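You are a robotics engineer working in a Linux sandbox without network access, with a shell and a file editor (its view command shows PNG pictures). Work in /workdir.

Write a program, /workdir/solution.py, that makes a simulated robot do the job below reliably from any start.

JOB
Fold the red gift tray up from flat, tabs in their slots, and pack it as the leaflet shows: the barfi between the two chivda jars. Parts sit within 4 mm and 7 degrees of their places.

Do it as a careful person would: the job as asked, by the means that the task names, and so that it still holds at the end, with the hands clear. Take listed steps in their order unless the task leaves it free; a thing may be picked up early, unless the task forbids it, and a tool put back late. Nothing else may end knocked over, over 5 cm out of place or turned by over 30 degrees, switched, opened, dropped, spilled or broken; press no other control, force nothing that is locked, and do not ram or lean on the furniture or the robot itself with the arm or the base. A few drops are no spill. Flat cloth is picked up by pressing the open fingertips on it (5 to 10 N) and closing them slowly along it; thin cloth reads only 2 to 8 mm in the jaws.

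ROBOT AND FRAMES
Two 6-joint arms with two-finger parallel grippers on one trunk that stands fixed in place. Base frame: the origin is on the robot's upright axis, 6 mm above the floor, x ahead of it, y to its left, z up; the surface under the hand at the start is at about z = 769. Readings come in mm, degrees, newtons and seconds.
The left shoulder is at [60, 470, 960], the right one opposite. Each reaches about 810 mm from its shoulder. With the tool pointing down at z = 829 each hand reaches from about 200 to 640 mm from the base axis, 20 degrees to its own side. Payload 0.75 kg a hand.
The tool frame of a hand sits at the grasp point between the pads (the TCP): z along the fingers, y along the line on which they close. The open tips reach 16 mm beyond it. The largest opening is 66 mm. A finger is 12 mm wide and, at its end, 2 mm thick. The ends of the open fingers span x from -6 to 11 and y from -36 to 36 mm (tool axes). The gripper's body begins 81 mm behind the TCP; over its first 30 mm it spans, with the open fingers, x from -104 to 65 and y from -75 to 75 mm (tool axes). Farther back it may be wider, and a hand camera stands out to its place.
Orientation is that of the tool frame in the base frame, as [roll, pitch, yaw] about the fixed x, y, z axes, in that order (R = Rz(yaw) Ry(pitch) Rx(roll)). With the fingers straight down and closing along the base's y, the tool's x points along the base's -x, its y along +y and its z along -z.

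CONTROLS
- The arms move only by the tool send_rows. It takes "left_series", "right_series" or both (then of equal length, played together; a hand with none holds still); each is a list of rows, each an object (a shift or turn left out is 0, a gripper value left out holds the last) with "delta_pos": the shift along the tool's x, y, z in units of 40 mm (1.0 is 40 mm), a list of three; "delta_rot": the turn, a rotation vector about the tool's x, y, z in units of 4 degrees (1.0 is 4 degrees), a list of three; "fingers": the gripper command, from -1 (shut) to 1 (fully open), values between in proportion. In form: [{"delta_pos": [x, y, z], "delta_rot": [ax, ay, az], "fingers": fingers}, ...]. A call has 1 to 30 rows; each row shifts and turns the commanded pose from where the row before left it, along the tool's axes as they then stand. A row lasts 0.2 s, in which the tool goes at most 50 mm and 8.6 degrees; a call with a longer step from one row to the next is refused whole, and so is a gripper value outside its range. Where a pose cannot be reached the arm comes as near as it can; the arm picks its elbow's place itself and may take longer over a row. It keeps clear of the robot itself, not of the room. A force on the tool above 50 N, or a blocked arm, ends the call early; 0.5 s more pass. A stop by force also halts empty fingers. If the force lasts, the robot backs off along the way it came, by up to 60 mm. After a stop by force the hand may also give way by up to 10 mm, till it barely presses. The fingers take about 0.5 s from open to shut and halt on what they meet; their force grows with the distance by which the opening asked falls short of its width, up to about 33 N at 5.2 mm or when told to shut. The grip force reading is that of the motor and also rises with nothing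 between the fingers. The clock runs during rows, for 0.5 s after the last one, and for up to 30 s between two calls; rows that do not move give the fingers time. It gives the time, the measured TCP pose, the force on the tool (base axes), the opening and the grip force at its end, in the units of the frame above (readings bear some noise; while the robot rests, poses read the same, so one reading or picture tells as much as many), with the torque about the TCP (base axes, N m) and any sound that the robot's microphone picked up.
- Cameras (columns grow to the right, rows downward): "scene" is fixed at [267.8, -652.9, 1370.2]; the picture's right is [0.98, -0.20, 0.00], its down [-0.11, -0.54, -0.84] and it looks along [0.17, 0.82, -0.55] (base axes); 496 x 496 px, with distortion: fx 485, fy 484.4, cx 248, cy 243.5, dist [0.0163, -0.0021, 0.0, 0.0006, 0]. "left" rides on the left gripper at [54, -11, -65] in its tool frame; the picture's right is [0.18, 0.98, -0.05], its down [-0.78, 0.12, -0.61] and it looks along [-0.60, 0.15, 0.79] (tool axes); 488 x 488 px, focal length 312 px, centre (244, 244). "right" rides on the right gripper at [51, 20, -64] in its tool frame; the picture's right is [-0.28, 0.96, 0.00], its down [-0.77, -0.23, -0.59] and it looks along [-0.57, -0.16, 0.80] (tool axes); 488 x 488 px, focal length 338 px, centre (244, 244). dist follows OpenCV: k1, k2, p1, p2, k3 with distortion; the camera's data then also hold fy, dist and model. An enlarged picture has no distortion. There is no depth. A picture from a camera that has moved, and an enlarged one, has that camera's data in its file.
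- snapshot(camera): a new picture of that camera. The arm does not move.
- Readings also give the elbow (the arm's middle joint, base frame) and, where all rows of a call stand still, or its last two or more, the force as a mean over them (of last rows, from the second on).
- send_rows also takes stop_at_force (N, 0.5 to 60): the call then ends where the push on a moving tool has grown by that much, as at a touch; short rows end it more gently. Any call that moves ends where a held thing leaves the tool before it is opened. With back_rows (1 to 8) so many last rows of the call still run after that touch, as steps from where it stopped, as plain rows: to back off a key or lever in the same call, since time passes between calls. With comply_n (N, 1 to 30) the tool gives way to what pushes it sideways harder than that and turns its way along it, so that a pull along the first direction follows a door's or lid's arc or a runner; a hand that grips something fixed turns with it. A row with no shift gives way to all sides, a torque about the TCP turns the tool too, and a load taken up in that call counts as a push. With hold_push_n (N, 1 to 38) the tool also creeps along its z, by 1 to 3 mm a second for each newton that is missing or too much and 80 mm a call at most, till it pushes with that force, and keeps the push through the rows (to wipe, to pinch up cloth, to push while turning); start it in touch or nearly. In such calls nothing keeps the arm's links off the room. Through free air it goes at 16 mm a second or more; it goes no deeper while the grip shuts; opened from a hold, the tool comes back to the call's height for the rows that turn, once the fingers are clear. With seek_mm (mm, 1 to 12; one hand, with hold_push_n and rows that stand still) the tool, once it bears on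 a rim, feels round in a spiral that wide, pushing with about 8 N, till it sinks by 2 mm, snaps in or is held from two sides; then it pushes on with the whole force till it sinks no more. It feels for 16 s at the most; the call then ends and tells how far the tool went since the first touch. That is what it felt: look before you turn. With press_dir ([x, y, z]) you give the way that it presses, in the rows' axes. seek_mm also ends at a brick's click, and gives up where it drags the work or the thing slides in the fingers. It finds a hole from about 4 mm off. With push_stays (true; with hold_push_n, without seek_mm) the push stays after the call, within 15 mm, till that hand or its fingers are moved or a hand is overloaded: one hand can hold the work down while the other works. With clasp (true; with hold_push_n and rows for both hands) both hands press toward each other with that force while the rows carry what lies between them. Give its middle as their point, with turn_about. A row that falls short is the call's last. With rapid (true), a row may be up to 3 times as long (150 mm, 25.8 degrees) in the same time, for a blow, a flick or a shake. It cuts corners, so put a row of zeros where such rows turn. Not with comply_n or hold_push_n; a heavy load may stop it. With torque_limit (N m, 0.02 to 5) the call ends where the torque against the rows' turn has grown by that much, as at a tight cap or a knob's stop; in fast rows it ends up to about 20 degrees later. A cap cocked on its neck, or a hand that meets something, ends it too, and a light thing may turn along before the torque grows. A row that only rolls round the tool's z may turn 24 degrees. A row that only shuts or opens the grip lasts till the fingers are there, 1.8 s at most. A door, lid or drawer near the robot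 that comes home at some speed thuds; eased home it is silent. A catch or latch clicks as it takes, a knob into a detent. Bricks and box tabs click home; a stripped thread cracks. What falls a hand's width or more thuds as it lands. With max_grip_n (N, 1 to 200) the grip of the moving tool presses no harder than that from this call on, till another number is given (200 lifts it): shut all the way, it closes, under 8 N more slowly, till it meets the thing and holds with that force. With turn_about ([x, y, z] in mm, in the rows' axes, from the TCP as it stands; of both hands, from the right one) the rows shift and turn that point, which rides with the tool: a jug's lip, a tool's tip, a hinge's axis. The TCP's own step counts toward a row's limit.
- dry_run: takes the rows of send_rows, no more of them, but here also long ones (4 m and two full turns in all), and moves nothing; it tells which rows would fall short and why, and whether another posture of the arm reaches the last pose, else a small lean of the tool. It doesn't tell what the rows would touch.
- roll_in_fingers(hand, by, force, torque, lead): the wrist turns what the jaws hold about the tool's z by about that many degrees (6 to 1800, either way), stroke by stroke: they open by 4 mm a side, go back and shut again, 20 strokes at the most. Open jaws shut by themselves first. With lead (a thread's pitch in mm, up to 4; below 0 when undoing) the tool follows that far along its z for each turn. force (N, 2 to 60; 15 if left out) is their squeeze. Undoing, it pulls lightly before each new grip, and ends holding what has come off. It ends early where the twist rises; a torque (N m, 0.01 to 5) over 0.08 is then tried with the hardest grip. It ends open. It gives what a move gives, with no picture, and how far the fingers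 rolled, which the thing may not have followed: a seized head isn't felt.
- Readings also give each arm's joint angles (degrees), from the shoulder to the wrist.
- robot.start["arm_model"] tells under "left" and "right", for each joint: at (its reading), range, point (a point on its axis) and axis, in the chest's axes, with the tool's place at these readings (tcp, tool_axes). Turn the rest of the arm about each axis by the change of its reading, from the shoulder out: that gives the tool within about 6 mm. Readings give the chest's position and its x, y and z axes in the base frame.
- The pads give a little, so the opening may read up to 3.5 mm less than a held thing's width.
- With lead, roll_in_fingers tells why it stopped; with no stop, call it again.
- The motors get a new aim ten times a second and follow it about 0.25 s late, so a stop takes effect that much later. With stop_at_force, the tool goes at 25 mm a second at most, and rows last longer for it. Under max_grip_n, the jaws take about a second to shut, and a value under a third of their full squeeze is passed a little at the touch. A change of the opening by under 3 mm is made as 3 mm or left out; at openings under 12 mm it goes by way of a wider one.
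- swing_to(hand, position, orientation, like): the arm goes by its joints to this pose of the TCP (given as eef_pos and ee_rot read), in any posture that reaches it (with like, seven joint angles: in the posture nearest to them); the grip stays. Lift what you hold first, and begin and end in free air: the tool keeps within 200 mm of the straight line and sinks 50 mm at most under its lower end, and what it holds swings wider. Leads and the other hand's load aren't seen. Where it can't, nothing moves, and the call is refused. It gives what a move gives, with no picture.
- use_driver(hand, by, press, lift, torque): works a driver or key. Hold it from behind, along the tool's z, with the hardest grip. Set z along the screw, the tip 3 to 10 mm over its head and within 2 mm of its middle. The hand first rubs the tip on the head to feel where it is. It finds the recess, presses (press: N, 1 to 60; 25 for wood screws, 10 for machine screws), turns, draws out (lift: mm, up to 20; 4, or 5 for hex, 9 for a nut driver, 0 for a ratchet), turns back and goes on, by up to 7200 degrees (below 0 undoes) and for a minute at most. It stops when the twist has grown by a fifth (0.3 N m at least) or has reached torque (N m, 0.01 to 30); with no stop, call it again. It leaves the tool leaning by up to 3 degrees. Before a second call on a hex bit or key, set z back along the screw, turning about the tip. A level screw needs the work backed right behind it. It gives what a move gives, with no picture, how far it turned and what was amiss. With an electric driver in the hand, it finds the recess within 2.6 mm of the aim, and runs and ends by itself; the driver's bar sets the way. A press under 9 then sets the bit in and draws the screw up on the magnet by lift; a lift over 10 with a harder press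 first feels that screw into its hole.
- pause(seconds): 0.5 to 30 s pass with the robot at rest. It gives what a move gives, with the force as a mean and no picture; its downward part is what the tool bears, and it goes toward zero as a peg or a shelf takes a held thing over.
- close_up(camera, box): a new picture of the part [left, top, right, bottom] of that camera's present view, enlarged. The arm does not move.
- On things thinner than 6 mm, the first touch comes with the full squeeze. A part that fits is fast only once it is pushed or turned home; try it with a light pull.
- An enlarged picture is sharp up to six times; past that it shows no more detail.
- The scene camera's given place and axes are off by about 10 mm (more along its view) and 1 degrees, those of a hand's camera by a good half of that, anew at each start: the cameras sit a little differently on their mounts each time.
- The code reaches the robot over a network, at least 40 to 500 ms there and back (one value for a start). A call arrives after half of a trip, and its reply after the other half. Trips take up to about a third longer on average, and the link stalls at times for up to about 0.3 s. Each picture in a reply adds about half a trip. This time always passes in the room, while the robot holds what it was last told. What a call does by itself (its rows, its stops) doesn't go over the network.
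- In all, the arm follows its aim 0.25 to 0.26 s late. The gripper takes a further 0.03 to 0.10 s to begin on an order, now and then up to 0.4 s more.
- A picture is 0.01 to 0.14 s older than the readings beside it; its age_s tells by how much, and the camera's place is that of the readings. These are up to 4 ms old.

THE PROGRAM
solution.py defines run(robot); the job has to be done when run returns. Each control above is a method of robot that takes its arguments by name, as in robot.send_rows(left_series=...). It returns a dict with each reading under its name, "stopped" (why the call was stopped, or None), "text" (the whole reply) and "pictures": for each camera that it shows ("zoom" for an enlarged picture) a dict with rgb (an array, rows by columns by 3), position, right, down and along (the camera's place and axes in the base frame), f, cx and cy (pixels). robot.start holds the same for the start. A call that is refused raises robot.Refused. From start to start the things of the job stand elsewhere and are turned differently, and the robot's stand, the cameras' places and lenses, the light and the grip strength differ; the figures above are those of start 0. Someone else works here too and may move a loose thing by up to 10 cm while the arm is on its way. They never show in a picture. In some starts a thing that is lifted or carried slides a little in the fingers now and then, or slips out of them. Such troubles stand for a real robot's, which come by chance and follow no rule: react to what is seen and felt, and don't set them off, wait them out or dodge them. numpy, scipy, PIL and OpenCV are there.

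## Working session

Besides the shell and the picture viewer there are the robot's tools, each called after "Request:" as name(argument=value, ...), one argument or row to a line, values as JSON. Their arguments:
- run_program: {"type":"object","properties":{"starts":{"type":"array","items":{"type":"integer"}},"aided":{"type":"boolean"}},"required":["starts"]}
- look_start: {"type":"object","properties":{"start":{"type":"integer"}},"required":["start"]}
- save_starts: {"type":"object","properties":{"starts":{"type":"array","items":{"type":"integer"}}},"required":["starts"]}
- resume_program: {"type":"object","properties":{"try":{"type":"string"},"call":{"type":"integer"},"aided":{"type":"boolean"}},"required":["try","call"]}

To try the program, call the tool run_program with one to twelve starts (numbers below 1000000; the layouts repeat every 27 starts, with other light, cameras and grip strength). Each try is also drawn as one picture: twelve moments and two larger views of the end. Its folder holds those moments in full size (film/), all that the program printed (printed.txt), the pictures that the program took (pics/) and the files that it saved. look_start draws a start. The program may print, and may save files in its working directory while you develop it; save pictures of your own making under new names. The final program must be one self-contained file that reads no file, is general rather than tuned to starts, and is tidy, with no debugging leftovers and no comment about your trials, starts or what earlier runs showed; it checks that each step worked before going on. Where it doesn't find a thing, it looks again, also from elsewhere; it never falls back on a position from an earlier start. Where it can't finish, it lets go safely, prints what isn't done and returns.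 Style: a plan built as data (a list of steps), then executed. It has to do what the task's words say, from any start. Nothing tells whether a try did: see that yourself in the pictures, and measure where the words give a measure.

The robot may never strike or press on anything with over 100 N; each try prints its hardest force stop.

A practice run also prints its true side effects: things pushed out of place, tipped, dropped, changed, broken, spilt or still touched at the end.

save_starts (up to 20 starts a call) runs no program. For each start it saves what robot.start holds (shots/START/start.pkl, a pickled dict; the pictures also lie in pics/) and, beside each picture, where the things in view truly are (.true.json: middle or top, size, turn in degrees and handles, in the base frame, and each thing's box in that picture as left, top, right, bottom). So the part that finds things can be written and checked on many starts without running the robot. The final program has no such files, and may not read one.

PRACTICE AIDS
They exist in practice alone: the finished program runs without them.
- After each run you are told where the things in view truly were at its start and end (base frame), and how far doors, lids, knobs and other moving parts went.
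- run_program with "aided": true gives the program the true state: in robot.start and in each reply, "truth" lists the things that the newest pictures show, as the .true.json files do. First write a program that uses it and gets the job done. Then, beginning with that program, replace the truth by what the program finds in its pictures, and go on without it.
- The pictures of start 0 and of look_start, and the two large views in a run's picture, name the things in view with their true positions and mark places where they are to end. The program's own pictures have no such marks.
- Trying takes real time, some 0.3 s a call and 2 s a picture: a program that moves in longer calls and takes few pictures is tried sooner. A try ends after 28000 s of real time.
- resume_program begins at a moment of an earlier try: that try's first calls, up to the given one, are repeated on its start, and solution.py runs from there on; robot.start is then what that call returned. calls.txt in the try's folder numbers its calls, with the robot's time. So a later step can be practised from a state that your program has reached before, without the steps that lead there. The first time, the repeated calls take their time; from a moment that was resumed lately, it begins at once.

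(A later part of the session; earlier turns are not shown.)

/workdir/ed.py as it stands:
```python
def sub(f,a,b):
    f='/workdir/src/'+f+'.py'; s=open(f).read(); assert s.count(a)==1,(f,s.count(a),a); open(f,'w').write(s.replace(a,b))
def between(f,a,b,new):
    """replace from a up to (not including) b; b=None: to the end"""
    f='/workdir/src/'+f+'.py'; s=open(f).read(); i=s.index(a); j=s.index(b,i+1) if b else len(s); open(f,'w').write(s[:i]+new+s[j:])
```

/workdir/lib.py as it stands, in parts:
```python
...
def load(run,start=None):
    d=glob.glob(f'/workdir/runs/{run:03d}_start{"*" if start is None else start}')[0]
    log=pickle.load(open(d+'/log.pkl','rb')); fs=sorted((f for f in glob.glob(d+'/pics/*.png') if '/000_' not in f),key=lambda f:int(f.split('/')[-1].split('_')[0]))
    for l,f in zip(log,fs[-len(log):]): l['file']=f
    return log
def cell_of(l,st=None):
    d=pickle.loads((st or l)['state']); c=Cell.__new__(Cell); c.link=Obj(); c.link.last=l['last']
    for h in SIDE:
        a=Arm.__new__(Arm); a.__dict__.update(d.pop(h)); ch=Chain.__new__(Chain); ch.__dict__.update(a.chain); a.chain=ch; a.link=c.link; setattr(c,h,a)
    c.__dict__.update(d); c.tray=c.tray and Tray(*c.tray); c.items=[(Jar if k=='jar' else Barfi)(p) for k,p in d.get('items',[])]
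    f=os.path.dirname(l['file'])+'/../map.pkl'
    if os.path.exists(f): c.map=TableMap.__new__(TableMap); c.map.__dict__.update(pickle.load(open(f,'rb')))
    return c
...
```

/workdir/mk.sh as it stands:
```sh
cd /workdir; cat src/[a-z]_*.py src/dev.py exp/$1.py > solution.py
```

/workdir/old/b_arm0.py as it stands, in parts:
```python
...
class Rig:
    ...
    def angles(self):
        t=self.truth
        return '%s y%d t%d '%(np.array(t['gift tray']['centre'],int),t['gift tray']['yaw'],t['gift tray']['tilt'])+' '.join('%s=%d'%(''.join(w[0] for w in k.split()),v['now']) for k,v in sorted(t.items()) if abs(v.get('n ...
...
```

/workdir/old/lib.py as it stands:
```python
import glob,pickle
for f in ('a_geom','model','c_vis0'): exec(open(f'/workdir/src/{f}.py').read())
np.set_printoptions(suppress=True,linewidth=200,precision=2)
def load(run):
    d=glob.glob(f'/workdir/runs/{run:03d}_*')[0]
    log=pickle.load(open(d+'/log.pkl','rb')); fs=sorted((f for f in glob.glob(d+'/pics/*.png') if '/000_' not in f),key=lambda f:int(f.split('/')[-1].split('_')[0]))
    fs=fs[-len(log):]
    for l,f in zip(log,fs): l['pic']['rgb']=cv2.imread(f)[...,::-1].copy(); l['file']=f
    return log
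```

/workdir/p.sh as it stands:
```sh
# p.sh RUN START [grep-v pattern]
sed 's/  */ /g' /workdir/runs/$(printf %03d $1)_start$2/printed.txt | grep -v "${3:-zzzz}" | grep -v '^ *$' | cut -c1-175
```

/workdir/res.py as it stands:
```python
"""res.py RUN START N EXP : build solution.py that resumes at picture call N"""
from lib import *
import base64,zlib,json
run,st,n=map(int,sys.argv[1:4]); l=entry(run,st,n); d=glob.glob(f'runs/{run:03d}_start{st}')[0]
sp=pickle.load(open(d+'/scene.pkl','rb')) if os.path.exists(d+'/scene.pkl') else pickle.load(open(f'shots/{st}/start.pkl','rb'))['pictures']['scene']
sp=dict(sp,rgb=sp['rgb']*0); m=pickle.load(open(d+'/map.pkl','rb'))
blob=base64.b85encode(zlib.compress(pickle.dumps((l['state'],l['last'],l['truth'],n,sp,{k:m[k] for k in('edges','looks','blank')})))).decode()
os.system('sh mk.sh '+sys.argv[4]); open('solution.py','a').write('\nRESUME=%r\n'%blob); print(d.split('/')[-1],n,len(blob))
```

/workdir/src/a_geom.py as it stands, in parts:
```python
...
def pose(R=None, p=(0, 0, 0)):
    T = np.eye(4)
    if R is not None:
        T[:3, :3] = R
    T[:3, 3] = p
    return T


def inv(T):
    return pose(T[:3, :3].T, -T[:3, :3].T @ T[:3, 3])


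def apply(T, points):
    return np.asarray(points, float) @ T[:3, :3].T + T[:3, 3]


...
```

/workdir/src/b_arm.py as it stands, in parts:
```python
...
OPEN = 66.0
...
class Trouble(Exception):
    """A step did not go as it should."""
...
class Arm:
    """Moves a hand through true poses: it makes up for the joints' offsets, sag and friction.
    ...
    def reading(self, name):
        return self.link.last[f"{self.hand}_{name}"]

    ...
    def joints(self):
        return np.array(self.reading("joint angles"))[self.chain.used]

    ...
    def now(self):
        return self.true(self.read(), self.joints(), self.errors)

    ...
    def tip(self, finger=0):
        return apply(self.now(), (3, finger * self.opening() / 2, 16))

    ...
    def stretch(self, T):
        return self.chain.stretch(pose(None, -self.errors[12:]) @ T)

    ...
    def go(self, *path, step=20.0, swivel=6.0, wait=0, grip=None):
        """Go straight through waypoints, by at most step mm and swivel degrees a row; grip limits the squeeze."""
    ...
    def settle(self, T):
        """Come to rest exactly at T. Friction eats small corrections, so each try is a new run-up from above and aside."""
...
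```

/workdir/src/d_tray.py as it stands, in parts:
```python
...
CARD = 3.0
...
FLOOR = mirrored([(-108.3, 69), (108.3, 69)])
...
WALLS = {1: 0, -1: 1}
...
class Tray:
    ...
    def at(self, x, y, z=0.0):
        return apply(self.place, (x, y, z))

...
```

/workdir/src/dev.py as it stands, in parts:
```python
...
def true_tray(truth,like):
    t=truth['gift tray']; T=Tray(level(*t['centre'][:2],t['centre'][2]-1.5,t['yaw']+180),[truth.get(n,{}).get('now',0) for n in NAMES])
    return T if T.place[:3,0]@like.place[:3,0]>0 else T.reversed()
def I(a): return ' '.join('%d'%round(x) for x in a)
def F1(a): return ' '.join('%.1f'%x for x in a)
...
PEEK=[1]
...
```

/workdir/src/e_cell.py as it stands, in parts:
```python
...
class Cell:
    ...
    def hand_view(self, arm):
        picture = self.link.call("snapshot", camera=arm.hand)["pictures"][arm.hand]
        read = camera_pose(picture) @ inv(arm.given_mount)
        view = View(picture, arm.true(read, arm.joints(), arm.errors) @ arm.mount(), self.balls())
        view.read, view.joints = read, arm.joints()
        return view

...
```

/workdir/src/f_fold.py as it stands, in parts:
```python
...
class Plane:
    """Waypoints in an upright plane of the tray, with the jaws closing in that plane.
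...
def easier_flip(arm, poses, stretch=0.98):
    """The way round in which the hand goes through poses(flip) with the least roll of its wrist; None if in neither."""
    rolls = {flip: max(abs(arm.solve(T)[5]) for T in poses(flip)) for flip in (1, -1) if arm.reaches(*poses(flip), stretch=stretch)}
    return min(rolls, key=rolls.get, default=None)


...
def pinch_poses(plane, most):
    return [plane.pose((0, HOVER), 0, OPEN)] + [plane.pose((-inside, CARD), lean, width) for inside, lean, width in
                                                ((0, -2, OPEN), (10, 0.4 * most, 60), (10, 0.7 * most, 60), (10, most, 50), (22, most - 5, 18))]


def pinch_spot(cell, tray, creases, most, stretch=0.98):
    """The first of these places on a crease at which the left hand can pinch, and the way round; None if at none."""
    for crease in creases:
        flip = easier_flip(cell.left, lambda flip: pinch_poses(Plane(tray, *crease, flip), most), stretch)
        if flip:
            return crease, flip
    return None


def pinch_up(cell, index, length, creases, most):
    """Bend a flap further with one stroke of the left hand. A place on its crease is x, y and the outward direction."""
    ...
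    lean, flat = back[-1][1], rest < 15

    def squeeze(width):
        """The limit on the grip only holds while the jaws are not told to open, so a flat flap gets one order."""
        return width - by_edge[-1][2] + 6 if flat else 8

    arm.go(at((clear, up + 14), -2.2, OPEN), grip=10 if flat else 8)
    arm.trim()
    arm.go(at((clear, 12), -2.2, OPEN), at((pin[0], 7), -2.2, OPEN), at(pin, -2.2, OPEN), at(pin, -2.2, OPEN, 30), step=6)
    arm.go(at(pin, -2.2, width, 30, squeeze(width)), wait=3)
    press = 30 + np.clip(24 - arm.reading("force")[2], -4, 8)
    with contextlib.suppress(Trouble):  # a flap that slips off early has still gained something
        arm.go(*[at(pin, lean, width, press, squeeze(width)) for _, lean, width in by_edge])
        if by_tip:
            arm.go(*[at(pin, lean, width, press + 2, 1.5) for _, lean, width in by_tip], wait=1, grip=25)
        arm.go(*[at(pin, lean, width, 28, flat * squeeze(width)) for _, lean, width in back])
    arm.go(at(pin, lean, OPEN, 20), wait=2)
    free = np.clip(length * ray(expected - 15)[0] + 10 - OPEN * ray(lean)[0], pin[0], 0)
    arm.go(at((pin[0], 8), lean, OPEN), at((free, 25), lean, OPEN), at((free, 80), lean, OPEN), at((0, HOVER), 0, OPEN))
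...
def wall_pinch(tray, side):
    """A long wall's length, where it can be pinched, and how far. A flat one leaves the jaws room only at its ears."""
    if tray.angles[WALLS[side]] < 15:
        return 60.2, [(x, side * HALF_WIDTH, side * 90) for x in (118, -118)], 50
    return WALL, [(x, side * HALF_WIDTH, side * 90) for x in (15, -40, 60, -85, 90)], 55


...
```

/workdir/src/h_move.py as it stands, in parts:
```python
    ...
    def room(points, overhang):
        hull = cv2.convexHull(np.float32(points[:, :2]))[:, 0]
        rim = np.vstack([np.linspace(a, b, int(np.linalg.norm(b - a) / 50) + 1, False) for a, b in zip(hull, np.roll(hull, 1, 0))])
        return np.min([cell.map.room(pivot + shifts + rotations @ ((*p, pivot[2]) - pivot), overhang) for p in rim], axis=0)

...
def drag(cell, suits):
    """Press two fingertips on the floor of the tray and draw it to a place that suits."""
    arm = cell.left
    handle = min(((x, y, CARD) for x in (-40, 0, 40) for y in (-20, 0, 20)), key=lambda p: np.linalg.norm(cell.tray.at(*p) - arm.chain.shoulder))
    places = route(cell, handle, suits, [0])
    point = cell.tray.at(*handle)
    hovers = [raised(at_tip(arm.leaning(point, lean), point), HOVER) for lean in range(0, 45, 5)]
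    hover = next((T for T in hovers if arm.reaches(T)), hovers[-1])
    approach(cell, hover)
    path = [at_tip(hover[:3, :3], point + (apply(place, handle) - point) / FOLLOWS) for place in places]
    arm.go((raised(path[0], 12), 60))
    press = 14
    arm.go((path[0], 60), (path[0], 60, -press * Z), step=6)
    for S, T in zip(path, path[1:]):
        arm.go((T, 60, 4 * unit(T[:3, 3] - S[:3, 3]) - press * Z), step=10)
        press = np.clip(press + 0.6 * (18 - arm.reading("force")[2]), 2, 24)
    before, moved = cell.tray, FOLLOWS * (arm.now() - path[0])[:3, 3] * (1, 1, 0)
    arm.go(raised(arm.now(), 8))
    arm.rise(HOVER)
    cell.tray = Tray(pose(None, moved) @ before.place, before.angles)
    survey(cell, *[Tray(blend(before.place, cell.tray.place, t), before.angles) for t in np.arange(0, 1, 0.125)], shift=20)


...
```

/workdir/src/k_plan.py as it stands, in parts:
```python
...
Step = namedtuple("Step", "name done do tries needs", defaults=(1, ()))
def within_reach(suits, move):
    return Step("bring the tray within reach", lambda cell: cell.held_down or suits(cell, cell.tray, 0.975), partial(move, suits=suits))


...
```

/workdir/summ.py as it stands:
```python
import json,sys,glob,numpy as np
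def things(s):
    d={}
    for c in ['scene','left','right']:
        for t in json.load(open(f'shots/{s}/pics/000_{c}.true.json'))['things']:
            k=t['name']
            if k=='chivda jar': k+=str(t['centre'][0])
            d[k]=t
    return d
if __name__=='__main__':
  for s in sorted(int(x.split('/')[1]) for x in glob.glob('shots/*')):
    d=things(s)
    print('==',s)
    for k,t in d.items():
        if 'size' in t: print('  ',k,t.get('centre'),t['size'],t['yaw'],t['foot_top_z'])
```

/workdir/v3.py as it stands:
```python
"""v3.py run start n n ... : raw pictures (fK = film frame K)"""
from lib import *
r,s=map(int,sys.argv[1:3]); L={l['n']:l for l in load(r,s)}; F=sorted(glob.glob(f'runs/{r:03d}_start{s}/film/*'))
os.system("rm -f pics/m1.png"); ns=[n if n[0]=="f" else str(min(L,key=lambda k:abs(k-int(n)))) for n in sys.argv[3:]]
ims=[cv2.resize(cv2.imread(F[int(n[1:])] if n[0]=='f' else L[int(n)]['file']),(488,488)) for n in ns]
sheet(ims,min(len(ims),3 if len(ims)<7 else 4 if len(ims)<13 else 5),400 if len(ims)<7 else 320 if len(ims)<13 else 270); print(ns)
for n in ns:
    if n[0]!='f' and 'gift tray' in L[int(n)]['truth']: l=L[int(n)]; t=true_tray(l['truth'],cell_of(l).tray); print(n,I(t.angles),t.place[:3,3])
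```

View /workdir/pics/m1.png

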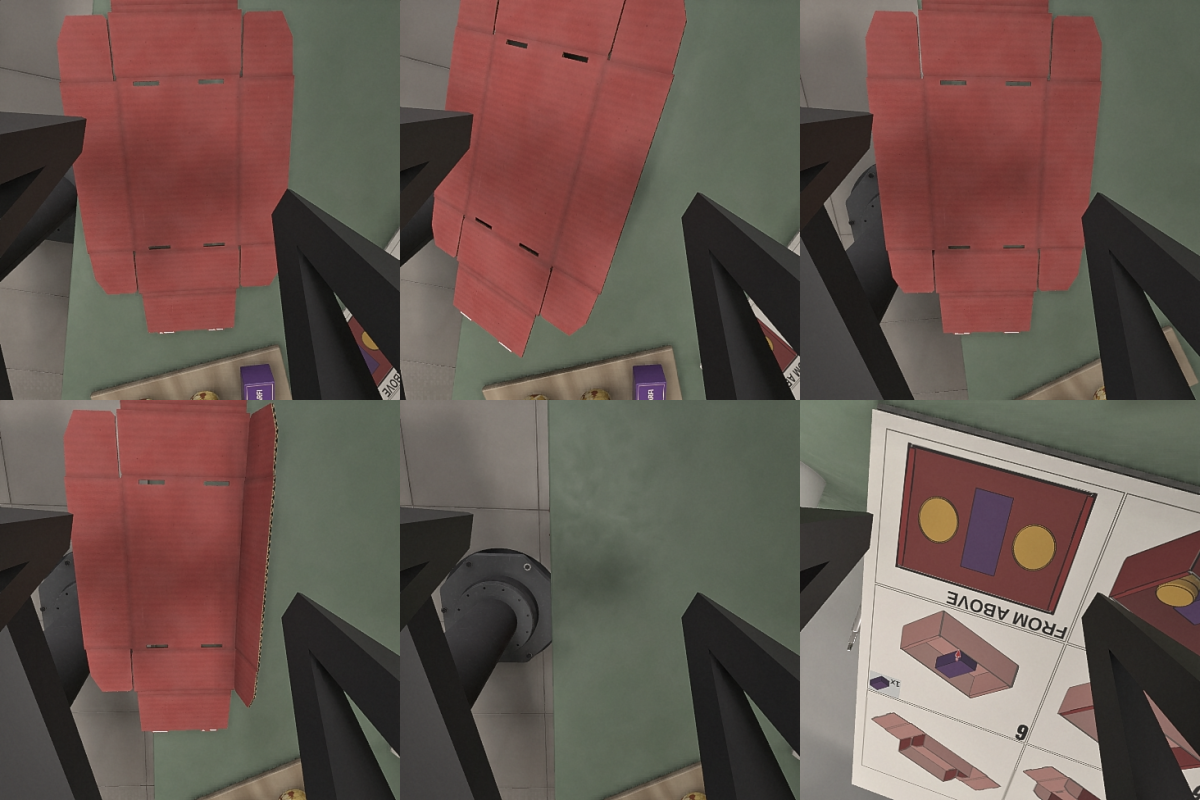

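```bash
cd /workdir && sed -n '48,61p;109,122p' runs/090_start36/calls.txt | cut -c1-400; cat lib.py
```

```text
48 58.3 s swing_to
49 58.4 s snapshot
50 63.8 s swing_to
51 63.8 s snapshot
52 66.2 s send_rows
53 67.6 s send_rows
54 69.0 s send_rows
55 73.2 s send_rows
56 75.2 s send_rows
57 76.3 s send_rows
58 78.7 s send_rows
59 79.9 s swing_to
60 80.0 s snapshot
61 83.5 s swing_to
109 168.4 s swing_to
110 168.4 s snapshot
111 170.7 s swing_to
112 170.8 s snapshot
113 172.7 s send_rows
114 174.1 s send_rows
115 176.0 s send_rows
116 180.2 s send_rows
117 181.9 s send_rows
118 183.1 s send_rows
119 185.5 s send_rows
120 187.2 s swing_to
121 187.2 s snapshot
122 189.2 s swing_to
import glob,pickle,time,os,sys
for f in sorted(glob.glob('/workdir/src/[a-z]_*.py')): exec(compile(open(f).read(),f,'exec'))
np.set_printoptions(suppress=True,linewidth=200,precision=2)
from summ import things
class Fake:
    def __init__(s,n): s.start=pickle.load(open(f'/workdir/shots/{n}/start.pkl','rb'))
def overlay(v,solids=(),k=1):
    im=cv2.resize(v.rgb[...,::-1].copy(),None,fx=k,fy=k,interpolation=cv2.INTER_CUBIC); fr=cv2.resize(v.free,None,fx=k,fy=k)
    im[fr==0]=im[fr==0]*0.7+(70,0,0)
    if len(solids):
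        for o in v.outlines(solids): cv2.polylines(im,[np.int32(((o+.5)*k-.5)*16)],True,(0,255,255),1,cv2.LINE_AA,4)
        for p,e in zip(v.border,v.misses(solids)): cv2.circle(im,tuple(np.int32((p+.5)*k)),1,(0,255,0) if abs(e)<2 else (255,0,255),-1)
    return im
def sheet(ims,cols,size=400,name='/workdir/pics/m1.png'):
    ims=[cv2.resize(i,(size,size*i.shape[0]//i.shape[1]),interpolation=cv2.INTER_AREA) for i in ims]; ims+=[ims[0]*0]*(-len(ims)%cols)
    cv2.imwrite(name,np.vstack([np.hstack(ims[i:i+cols]) for i in range(0,len(ims),cols)]))
class Obj: pass
def load(run,start=None):
    d=glob.glob(f'/workdir/runs/{run:03d}_start{"*" if start is None else start}')[0]
    log=pickle.load(open(d+'/log.pkl','rb')); fs=sorted((f for f in glob.glob(d+'/pics/*.png') if '/000_' not in f),key=lambda f:int(f.split('/')[-1].split('_')[0]))
    for l,f in zip(log,fs[-len(log):]): l['file']=f
    return log
def cell_of(l,st=None):
    d=pickle.loads((st or l)['state']); c=Cell.__new__(Cell); c.link=Obj(); c.link.last=l['last']
    for h in SIDE:
        a=Arm.__new__(Arm); a.__dict__.update(d.pop(h)); ch=Chain.__new__(Chain); ch.__dict__.update(a.chain); a.chain=ch; a.link=c.link; setattr(c,h,a)
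    c.__dict__.update(d); c.tray=c.tray and Tray(*c.tray); c.items=[(Jar if k=='jar' else Barfi)(p) for k,p in d.get('items',[])]
    f=os.path.dirname(l['file'])+'/../map.pkl'
    if os.path.exists(f): c.map=TableMap.__new__(TableMap); c.map.__dict__.update(pickle.load(open(f,'rb')))
    return c
def view_of(l,c=None):
    c=c or cell_of(l); c.link.last=l['last']; p=dict(l['pic'],rgb=cv2.imread(l['file'])[...,::-1].copy())
    if l['cam']=='scene': return View(p,c.scene_fix@camera_pose(p),c.balls())
    c.link.call=lambda *a,**k:{'pictures':{l['cam']:p}}
    return c.hand_view(getattr(c,l['cam']))
NAMES=['front wall','back wall','left front ear','left back ear','right front ear','right back ear']+[a+b for a in('left ','right ') for b in('outer wall','wall top','inner wall')]
def true_tray(truth,like):
    t=truth['gift tray']; T=Tray(level(*t['centre'][:2],t['centre'][2]-1.5,t['yaw']+180),[truth.get(n,{}).get('now',0) for n in NAMES])
    return T if T.place[:3,0]@like.place[:3,0]>0 else T.reversed()
def I(a): return ' '.join('%d'%round(x) for x in a)
def F1(a): return ' '.join('%.1f'%x for x in a)
def entry(run,start,n): return next(l for l in load(run,start) if l['n']==n)
```

```bash
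cd /workdir && cat > exp/e15.py <<'E'
def trial(c):
    VERB[0]=1; PEEK[0]=0
    print(pinch_spot(c,c.tray,*wall_pinch(c.tray,-1)[1:]))
    _g=Arm.go
    def g(a,*p,**k):
        _g(a,*p,**k); print('      stretch %.3f'%a.stretch(a.now()),'z',F1((inv(c.tray.place)@a.now())[:3,2]*57.3),'y',F1((inv(c.tray.place)@a.now())[:3,1]*57.3),I(a.joints())); c.hand_view(a); T=true_tray(TRUTH,c.tray); print('      ',I(T.angles[:6]),F1((inv(c.tray.place)@c.W@T.place)[:3,3]))
    Arm.go=g
    pinch_up(c, WALLS[-1], *wall_pinch(c.tray, -1))
E
python3 res.py 90 36 49 e15
```

```text
090_start36 49 51459
```

Request:
resume_program(
  try="090_start36",
  call=49,
  aided=true,
)

```text
start 36: the program ran to its end; ended at 77 s after 18 calls; force stops 0; side effects: none; picture: runs/091_start36/film.png
truly, at the start (base frame, mm): gift tray middle [536.0, 257.0, 791.0], turned -90.0 degrees; barfi pack middle [571.0, -112.0, 816.0], turned 95.0 degrees; chivda jar middle [398.0, -152.0, 826.0], turned 54.0 degrees; chivda jar middle [492.0, -140.0, 826.0], turned -45.0 degrees; snack board middle [476.0, -141.0, 795.0], turned -74.0 degrees; gift tray right front ear middle [436.0, 122.0, 791.0], turned to 0.0 degrees (shut 90.0, open 0.0); gift tray front wall middle [435.0, 258.0, 791.0], turned to 0.0 degrees (shut 90.0, open 0.0); gift tray right outer wall middle [535.0, 117.0, 791.0], turned to 0.0 degrees (shut 90.0, open 0.0); gift tray right wall top middle [535.0, 83.0, 791.0], turned to 0.0 degrees (shut 90.0, open 0.0); gift tray right inner wall middle [535.0, 48.0, 791.0], turned to 0.0 degrees (shut 90.0, open 0.0); gift tray left front ear middle [437.0, 394.0, 791.0], turned to 0.0 degrees (shut 90.0, open 0.0); gift tray right back ear middle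 [635.0, 121.0, 791.0], turned to 0.0 degrees (shut 90.0, open 0.0); gift tray back wall middle [636.0, 257.0, 791.0], turned to 0.0 degrees (shut 90.0, open 0.0); gift tray left outer wall middle [536.0, 397.0, 791.0], turned to 0.0 degrees (shut 90.0, open 0.0); kitchen roll middle [710.0, -314.0, 905.0], turned -81.0 degrees; gift tray left wall top middle [536.0, 432.0, 791.0], turned to 0.0 degrees (shut 90.0, open 0.0)
truly, at the end (base frame, mm): gift tray middle [389.0, 240.0, 801.0], turned -99.0 degrees; barfi pack middle [571.0, -112.0, 816.0], turned 95.0 degrees; chivda jar middle [398.0, -152.0, 826.0], turned 54.0 degrees; chivda jar middle [492.0, -140.0, 826.0], turned -45.0 degrees; gift tray back wall middle [486.0, 225.0, 821.0], turned to 1.4 degrees (shut 90.0, open 0.0); gift tray left back ear middle [506.0, 359.0, 820.0], turned to 0.7 degrees (shut 90.0, open 0.0); gift tray left outer wall middle [410.0, 378.0, 801.0], turned to 0.2 degrees (shut 90.0, open 0.0); gift tray left wall top middle [416.0, 413.0, 801.0], turned to 1.1 degrees (shut 90.0, open 0.0); gift tray right back ear middle [464.0, 91.0, 822.0], turned to 1.1 degrees (shut 90.0, open 0.0); gift tray left inner wall middle [421.0, 447.0, 802.0], turned to 1.2 degrees (shut 90.0, open 0.0); gift tray front wall middle [291.0, 255.0, 783.0], turned to -0.4 degrees (shut 90.0, open 0.0); gift tray right outer wall middle [367.0, 102.0, 802.0], turned to 0.3 degrees (shut 90.0, open 0.0); gift tray left front ear middle [313.0, 389.0, 782.0], turned to -0.5 degrees (shut 90.0, open 0.0); gift tray right wall top middle [362.0, 67.0, 803.0], turned to 0.8 degrees (shut 90.0, open 0.0); gift tray right front ear middle [271.0, 120.0, 784.0], turned to 0.6 degrees (shut 90.0, open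 0.0); gift tray right inner wall middle [356.0, 33.0, 804.0], turned to 0.6 degrees (shut 90.0, open 0.0)
truly, parts that move: gift tray right front ear turns from 90 (shut) to 0 (open) degrees: 0 at the start, 0 to 1.6 on the way, 0.6 at the end; gift tray front wall turns from 90 (shut) to 0 (open) degrees: 0 at the start, -0.5 to 0 on the way, -0.4 at the end; gift tray right outer wall turns from 90 (shut) to 0 (open) degrees: 0 at the start, 0 to 1.3 on the way, 0.3 at the end; gift tray right wall top turns from 90 (shut) to 0 (open) degrees: 0 at the start, 0 to 0.8 on the way, 0.8 at the end; gift tray right inner wall turns from 90 (shut) to 0 (open) degrees: 0 at the start, 0 to 0.6 on the way, 0.6 at the end; gift tray left front ear turns from 90 (shut) to 0 (open) degrees: 0 at the start, -0.8 to 0 on the way, -0.5 at the end; gift tray right back ear turns from 90 (shut) to 0 (open) degrees: 0 at the start, 0 to 1.2 on the way, 1.1 at the end; gift tray back wall turns from 90 (shut) to 0 (open) degrees: 0 at the start, -0.1 to 1.4 on the way, 1.4 at the end
```

```bash
cd /workdir && sh p.sh 91 36; python3 v3.py 91 36 53 55 57 59 61 63
```

```text
((118, -69.0, -90), 1)
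 glance 0.98 0.00 1.9 3.1
 #52 l g tips 116.2 -62.7 14.3 / 116.2 -128.7 11.9 err -1.7 3.5 0.4 F -1 -3 3 w 66.0 0.1
 stretch 0.868 z -0.2 2.1 -57.3 y -0.0 -57.3 -2.1 14 43 71 -2 71 -77
 0 0 0 0 0 0 1.3 0.2 0.0
 #54 l g tips 117.1 -65.1 7.2 / 117.3 -129.4 4.3 err -0.8 1.8 4.0 F 2 12 30 w 64.4 0.1
 stretch 0.872 z -0.0 2.6 -57.2 y 0.1 -57.2 -2.6 14 44 70 -2 71 -77
 0 0 0 0 0 0 1.2 -1.8 0.0
 #56 l g tips 117.6 -74.3 5.6 / 117.7 -127.8 4.3 err -0.3 -3.9 3.2 F -4 -11 15 w 53.5 1.8
 stretch 0.870 z -0.1 1.4 -57.3 y 0.1 -57.3 -1.4 14 44 70 -2 70 -77
 0 0 0 0 0 0 1.3 0.2 0.0
 #58 l g tips 118.5 -70.1 5.0 / 120.3 -103.4 39.4 err 1.6 -1.0 -2.0 F 0 -6 27 w 47.9 0.0
 stretch 0.593 z -0.7 -41.2 -39.8 y 2.2 -39.8 41.2 22 26 119 -118 21 42
 0 0 0 0 0 0 -0.9 -2.7 0.0
 #60 l g tips 117.4 -70.1 3.5 / 117.8 -118.9 18.9 err -0.4 0.3 -1.2 F 2 8 25 w 51.2 0.1
 stretch 0.750 z -0.1 -17.3 -54.6 y 0.5 -54.6 17.3 17 32 94 -12 40 -67
 0 0 0 0 0 0 -0.8 -1.7 0.0
 #62 l g tips 117.4 -68.9 3.2 / 118.2 -130.8 22.8 err -0.1 -2.5 -0.2 F 2 6 22 w 65.0 0.0
 stretch 0.758 z -0.2 -17.2 -54.6 y 0.6 -54.6 17.2 17 32 93 -12 41 -68
 0 0 0 0 0 0 0.3 0.3 0.0
 #64 l g tips 117.3 -72.6 126.7 / 117.0 -138.6 126.7 err -0.8 -3.6 -3.3 F 3 14 -3 w 66.0 0.1
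 stretch 0.911 z -0.1 0.0 -57.3 y -0.3 -57.3 -0.0 14 36 60 -3 86 -77
 0 0 0 -4 2 0 8.8 -9.2 74.0
#67 t77 look at 402 236 80 | 11 10 11 10 0 11 0 0 0 4 0 2 | ex 19 16 96 1 || err 4.5 -4.2 -13.0 -0.3 | 0 1 0 1 1 1 2 2 2 1 1 1
['53', '55', '57', '59', '61', '63']
53 0 0 0 0 0 0 0 0 0 0 0 0 [460.  232.  789.5]
55 0 0 0 0 0 0 0 0 0 0 0 0 [462.  232.  789.5]
57 0 0 0 0 0 0 0 0 0 0 0 0 [460.  232.  789.5]
59 0 0 0 0 0 0 0 0 0 0 0 0 [463.  230.  789.5]
61 0 0 0 0 0 0 0 0 0 0 0 0 [462.  230.  789.5]
63 0 0 0 0 0 0 0 0 0 0 0 0 [460.  231.  789.5]
```

View /workdir/pics/m1.png

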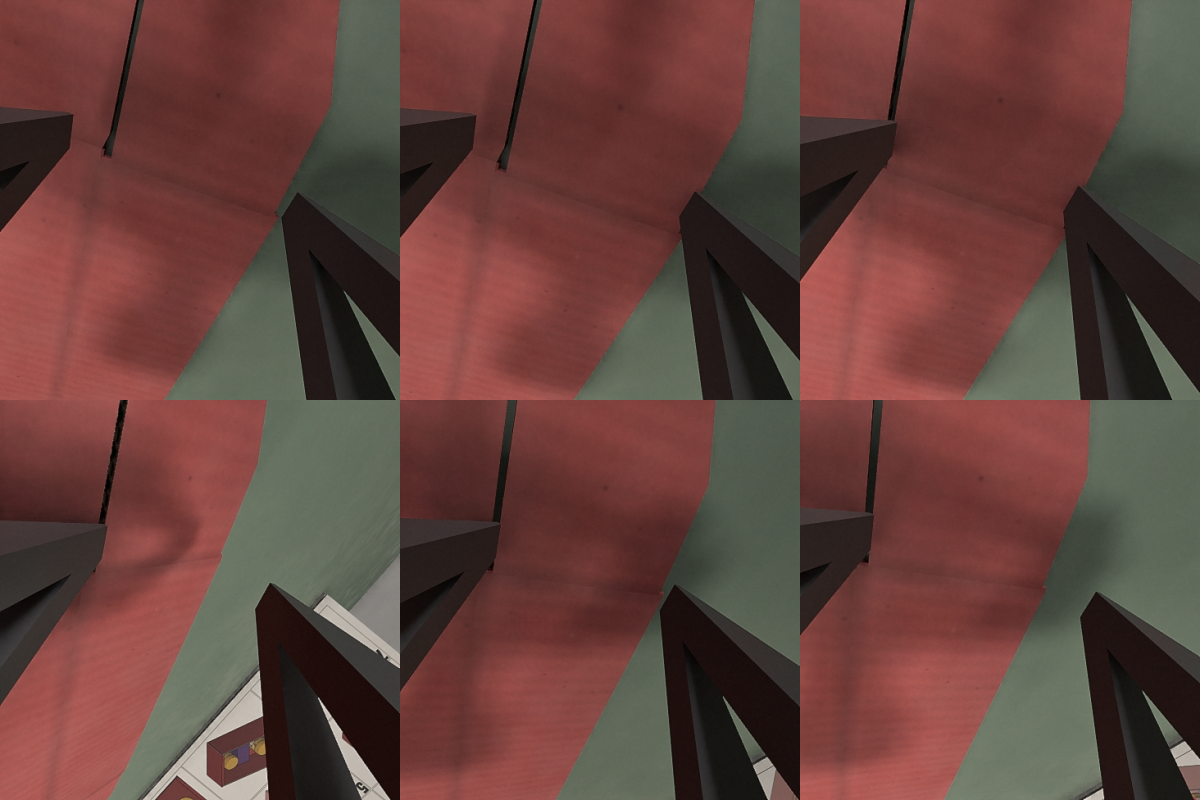

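```bash
cd /workdir && cp -r src old/src_090 && for d in runs/086_* runs/090_*; do echo -n "$d: "; grep -m14 ' look at' $d/printed.txt | awk -F'|' '{split($2,a," "); split($1,b," "); printf "%s/%s(%s) ", a[1],a[2],b[5]}'; echo; done; cat > t23.py <<'E'
from lib import *
for run,s in [(86,29),(86,30),(86,33),(90,28),(90,31),(90,32),(90,34),(90,35),(90,36)]:
    out=[];last=None
    for l in load(run,s):
        if l['n']<37 or l['cam']!='left': continue
        c=cell_of(l); r=c.map.room(apply(c.tray.place,FLOOR[0])).min(); r2=c.map.room(c.tray.at(0,0))
        if last is None or abs(r-last)>5: out.append('#%d:%d/%d'%(l['n'],r,r2)); last=r
    print(run,s,' '.join(out))
E
python3 t23.py
```

```text
runs/086_start28: 0/19(440) 1/26(435) 0/44(433) 0/77(432) 21/77(434) 37/77(435) 59/77(435) 77/68(435) 76/83(430) 77/83(432) 77/83(435) 77/83(436) 77/83(435) 77/82(435) 
runs/086_start29: 1/0(405) 0/0(391) 0/20(384) 1/35(380) 0/55(379) 20/55(382) 37/55(384) 57/55(384) 76/55(389) 81/55(390) 68/70(383) 68/79(376) 68/79(379) 80/79(379) 
runs/086_start30: 0/20(369) 0/26(366) 0/45(365) 0/76(364) 0/75(393) 19/75(397) 38/75(397) 58/75(397) 77/69(402) 77/80(394) 77/79(380) 77/79(380) 77/79(380) 77/79(380) 
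runs/086_start33: 0/20(381) 0/38(379) 0/59(377) 0/58(397) 19/58(406) 30/57(410) 53/57(411) 77/57(417) 72/72(399) 72/77(383) 76/76(401) 76/76(404) 76/76(406) 76/76(407) 
runs/090_start28: 0/19(442) 0/35(437) 1/55(436) 20/55(438) 33/55(441) 52/55(440) 74/55(440) 79/55(440) 68/74(438) 68/81(435) 78/80(436) 78/80(437) 78/80(436) 78/80(437) 
runs/090_start31: 0/0(426) 0/20(418) 0/29(414) 0/50(412) 0/76(405) 20/76(406) 31/75(413) 53/75(414) 75/65(419) 81/65(421) 75/79(412) 75/79(416) 81/78(401) 80/79(401) 
runs/090_start32: -1/1(420) -2/21(419) -1/25(423) -2/45(422) -2/77(420) 19/78(423) 32/77(423) 50/77(424) 75/61(425) 82/61(425) 71/81(421) 82/81(398) 82/81(401) 82/81(401) 
runs/090_start34: 0/20(421) 0/29(418) 0/50(417) 0/76(413) 21/75(414) 28/75(415) 51/75(415) 76/63(416) 82/63(423) 73/80(417) 82/79(356) 82/79(357) 81/79(357) 81/79(357) 
runs/090_start35: 0/1(452) 1/22(449) 0/28(447) 0/44(444) 0/71(441) 23/71(440) 36/70(442) 59/70(442) 77/70(447) 76/83(441) 77/83(442) 77/83(442) 77/81(441) 72/76(441) 
runs/090_start36: 0/0(467) 0/23(467) 2/1(404) 2/21(397) 1/28(392) 1/46(390) 2/75(389) 25/75(389) 25/75(862) 25/75(860) 25/75(947) 25/75(948) 25/75(947) 25/75(947) 
86 29 #42:78/181 #60:7/116 #62:15/120 #70:2/111 #105:-4/100 #116:2/101 #149:7/109 #184:-4/97 #269:17/115 #279:4/117 #363:10/125 #372:47/125 #474:31/115 #539:47/157
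86 30 #40:78/164 #73:72/160 #96:54/151 #143:47/141 #155:55/149 #163:82/163 #275:76/166
86 33 #40:90/193 #51:85/190 #80:96/191 #104:90/175 #127:82/167 #138:98/185 #150:83/192 #158:56/185 #160:62/189 #322:41/133 #347:34/143 #423:25/142 #431:57/169
90 28 #40:101/191 #62:95/183 #162:76/176 #176:82/182 #282:61/163 #335:52/161 #384:46/161 #471:53/179
90 31 #42:97/188 #53:18/106 #66:12/92 #100:-2/77 #122:6/86 #145:12/92 #169:6/86 #180:14/89 #188:-2/76 #282:31/130 #337:21/117 #383:12/111 #391:4/128
90 32 #42:78/164 #53:40/155 #55:33/152 #119:38/155 #176:23/131 #190:30/135 #282:42/138 #336:31/129 #388:23/122
90 34 #42:109/186 #75:104/176 #143:112/182 #155:105/176 #163:14/114 #300:-2/124 #314:6/126 #355:-6/114 #403:-12/110 #413:4/114
90 35 #42:118/206 #50:88/176 #85:82/164 #115:76/160 #138:82/166 #256:6/126 #278:12/131 #323:7/125 #370:2/120 #372:-4/114 #380:41/133
90 36 #38:104/191 #49:33/123 #51:27/121 #65:-24/54 #89:-30/40 #126:-341/-215 #133:-328/-202
```

```bash
cd /workdir && python3 - <<'E'
from ed import *
sub('f_fold','''def pinch_spot(cell, tray, creases, most, stretch=0.98):
    """The first of these places on a crease at which the left hand can pinch, and the way round; None if at none."""
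    for crease in creases:
        flip = easier_flip(cell.left, lambda flip: pinch_poses(Plane(tray, *crease, flip), most), stretch)
        if flip:
''','''def supported(cell, points, stretch):
    """Whether the table is under all these points. The less stretch is allowed, the more room to spare is asked for."""
    return np.min(cell.map.room(points)) > 2 + (0.98 - stretch) * 400


def pinch_spot(cell, tray, creases, most, stretch=0.98):
    """The first of these places on a crease at which the left hand can pinch, and the way round; None if at none."""
    for crease in creases:
        flip = easier_flip(cell.left, lambda flip: pinch_poses(Plane(tray, *crease, flip), most), stretch)
        if flip and supported(cell, tray.at(*crease[:2]), stretch):
''')
sub('f_fold','''    arm.go(at((clear, 12), -2.2, OPEN), at((pin[0], 7), -2.2, OPEN), at(pin, -2.2, OPEN), at(pin, -2.2, OPEN, 30), step=6)
    arm.go(at(pin, -2.2, width, 30, squeeze(width)), wait=3)
''','''    if flat:
        arm.settle(at.pose((pin[0], 8), -2.2, OPEN))
    else:
        arm.go(at((clear, 12), -2.2, OPEN), at((pin[0], 7), -2.2, OPEN), step=6)
    arm.go(at(pin, -2.2, OPEN), at(pin, -2.2, OPEN, 30), step=6)
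    if flat: t0 = [apply(inv(at.frame), arm.tip(f * flip))[1:] for f in (-1, 1)]  # DEV
    arm.go(at(pin, -2.2, width, 30, squeeze(width)), wait=3)
    if flat: print('   pin %.1f' % pin[0], F1(np.ravel(t0)), '->', F1(np.ravel([apply(inv(at.frame), arm.tip(f * flip))[1:] for f in (-1, 1)])), arm.reading('finger_force'))  # DEV
    if flat and apply(inv(at.frame), arm.tip(-flip))[1] > 3.5 and arm.reading("finger_force") < 4:
        raise Trouble("the finger has missed the flap's edge")
''')
sub('h_move','''    handle = min(((x, y, CARD) for x in (-40, 0, 40) for y in (-20, 0, 20)), key=lambda p: np.linalg.norm(cell.tray.at(*p) - arm.chain.shoulder))
''','''    handle = min(((x, y, CARD) for x in (-40, 0, 40) for y in (-20, 0, 20)),
                 key=lambda p: np.linalg.norm(cell.tray.at(*p) - arm.chain.shoulder) - 10 * min(60, cell.map.room(cell.tray.at(*p))))
''')
sub('k_plan','''    return Step("bring the tray within reach", lambda cell: cell.held_down or suits(cell, cell.tray, 0.975), partial(move, suits=suits))
''','''    def serves(cell, tray, stretch):
        return supported(cell, apply(tray.place, 0.72 * FLOOR[0]), stretch) and suits(cell, tray, stretch)

    return Step("bring the tray within reach", lambda cell: cell.held_down or serves(cell, cell.tray, 0.975), partial(move, suits=serves))
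''')
E
sh mk.sh e8; python3 -c "import solution"
```

```text
(no output)
```

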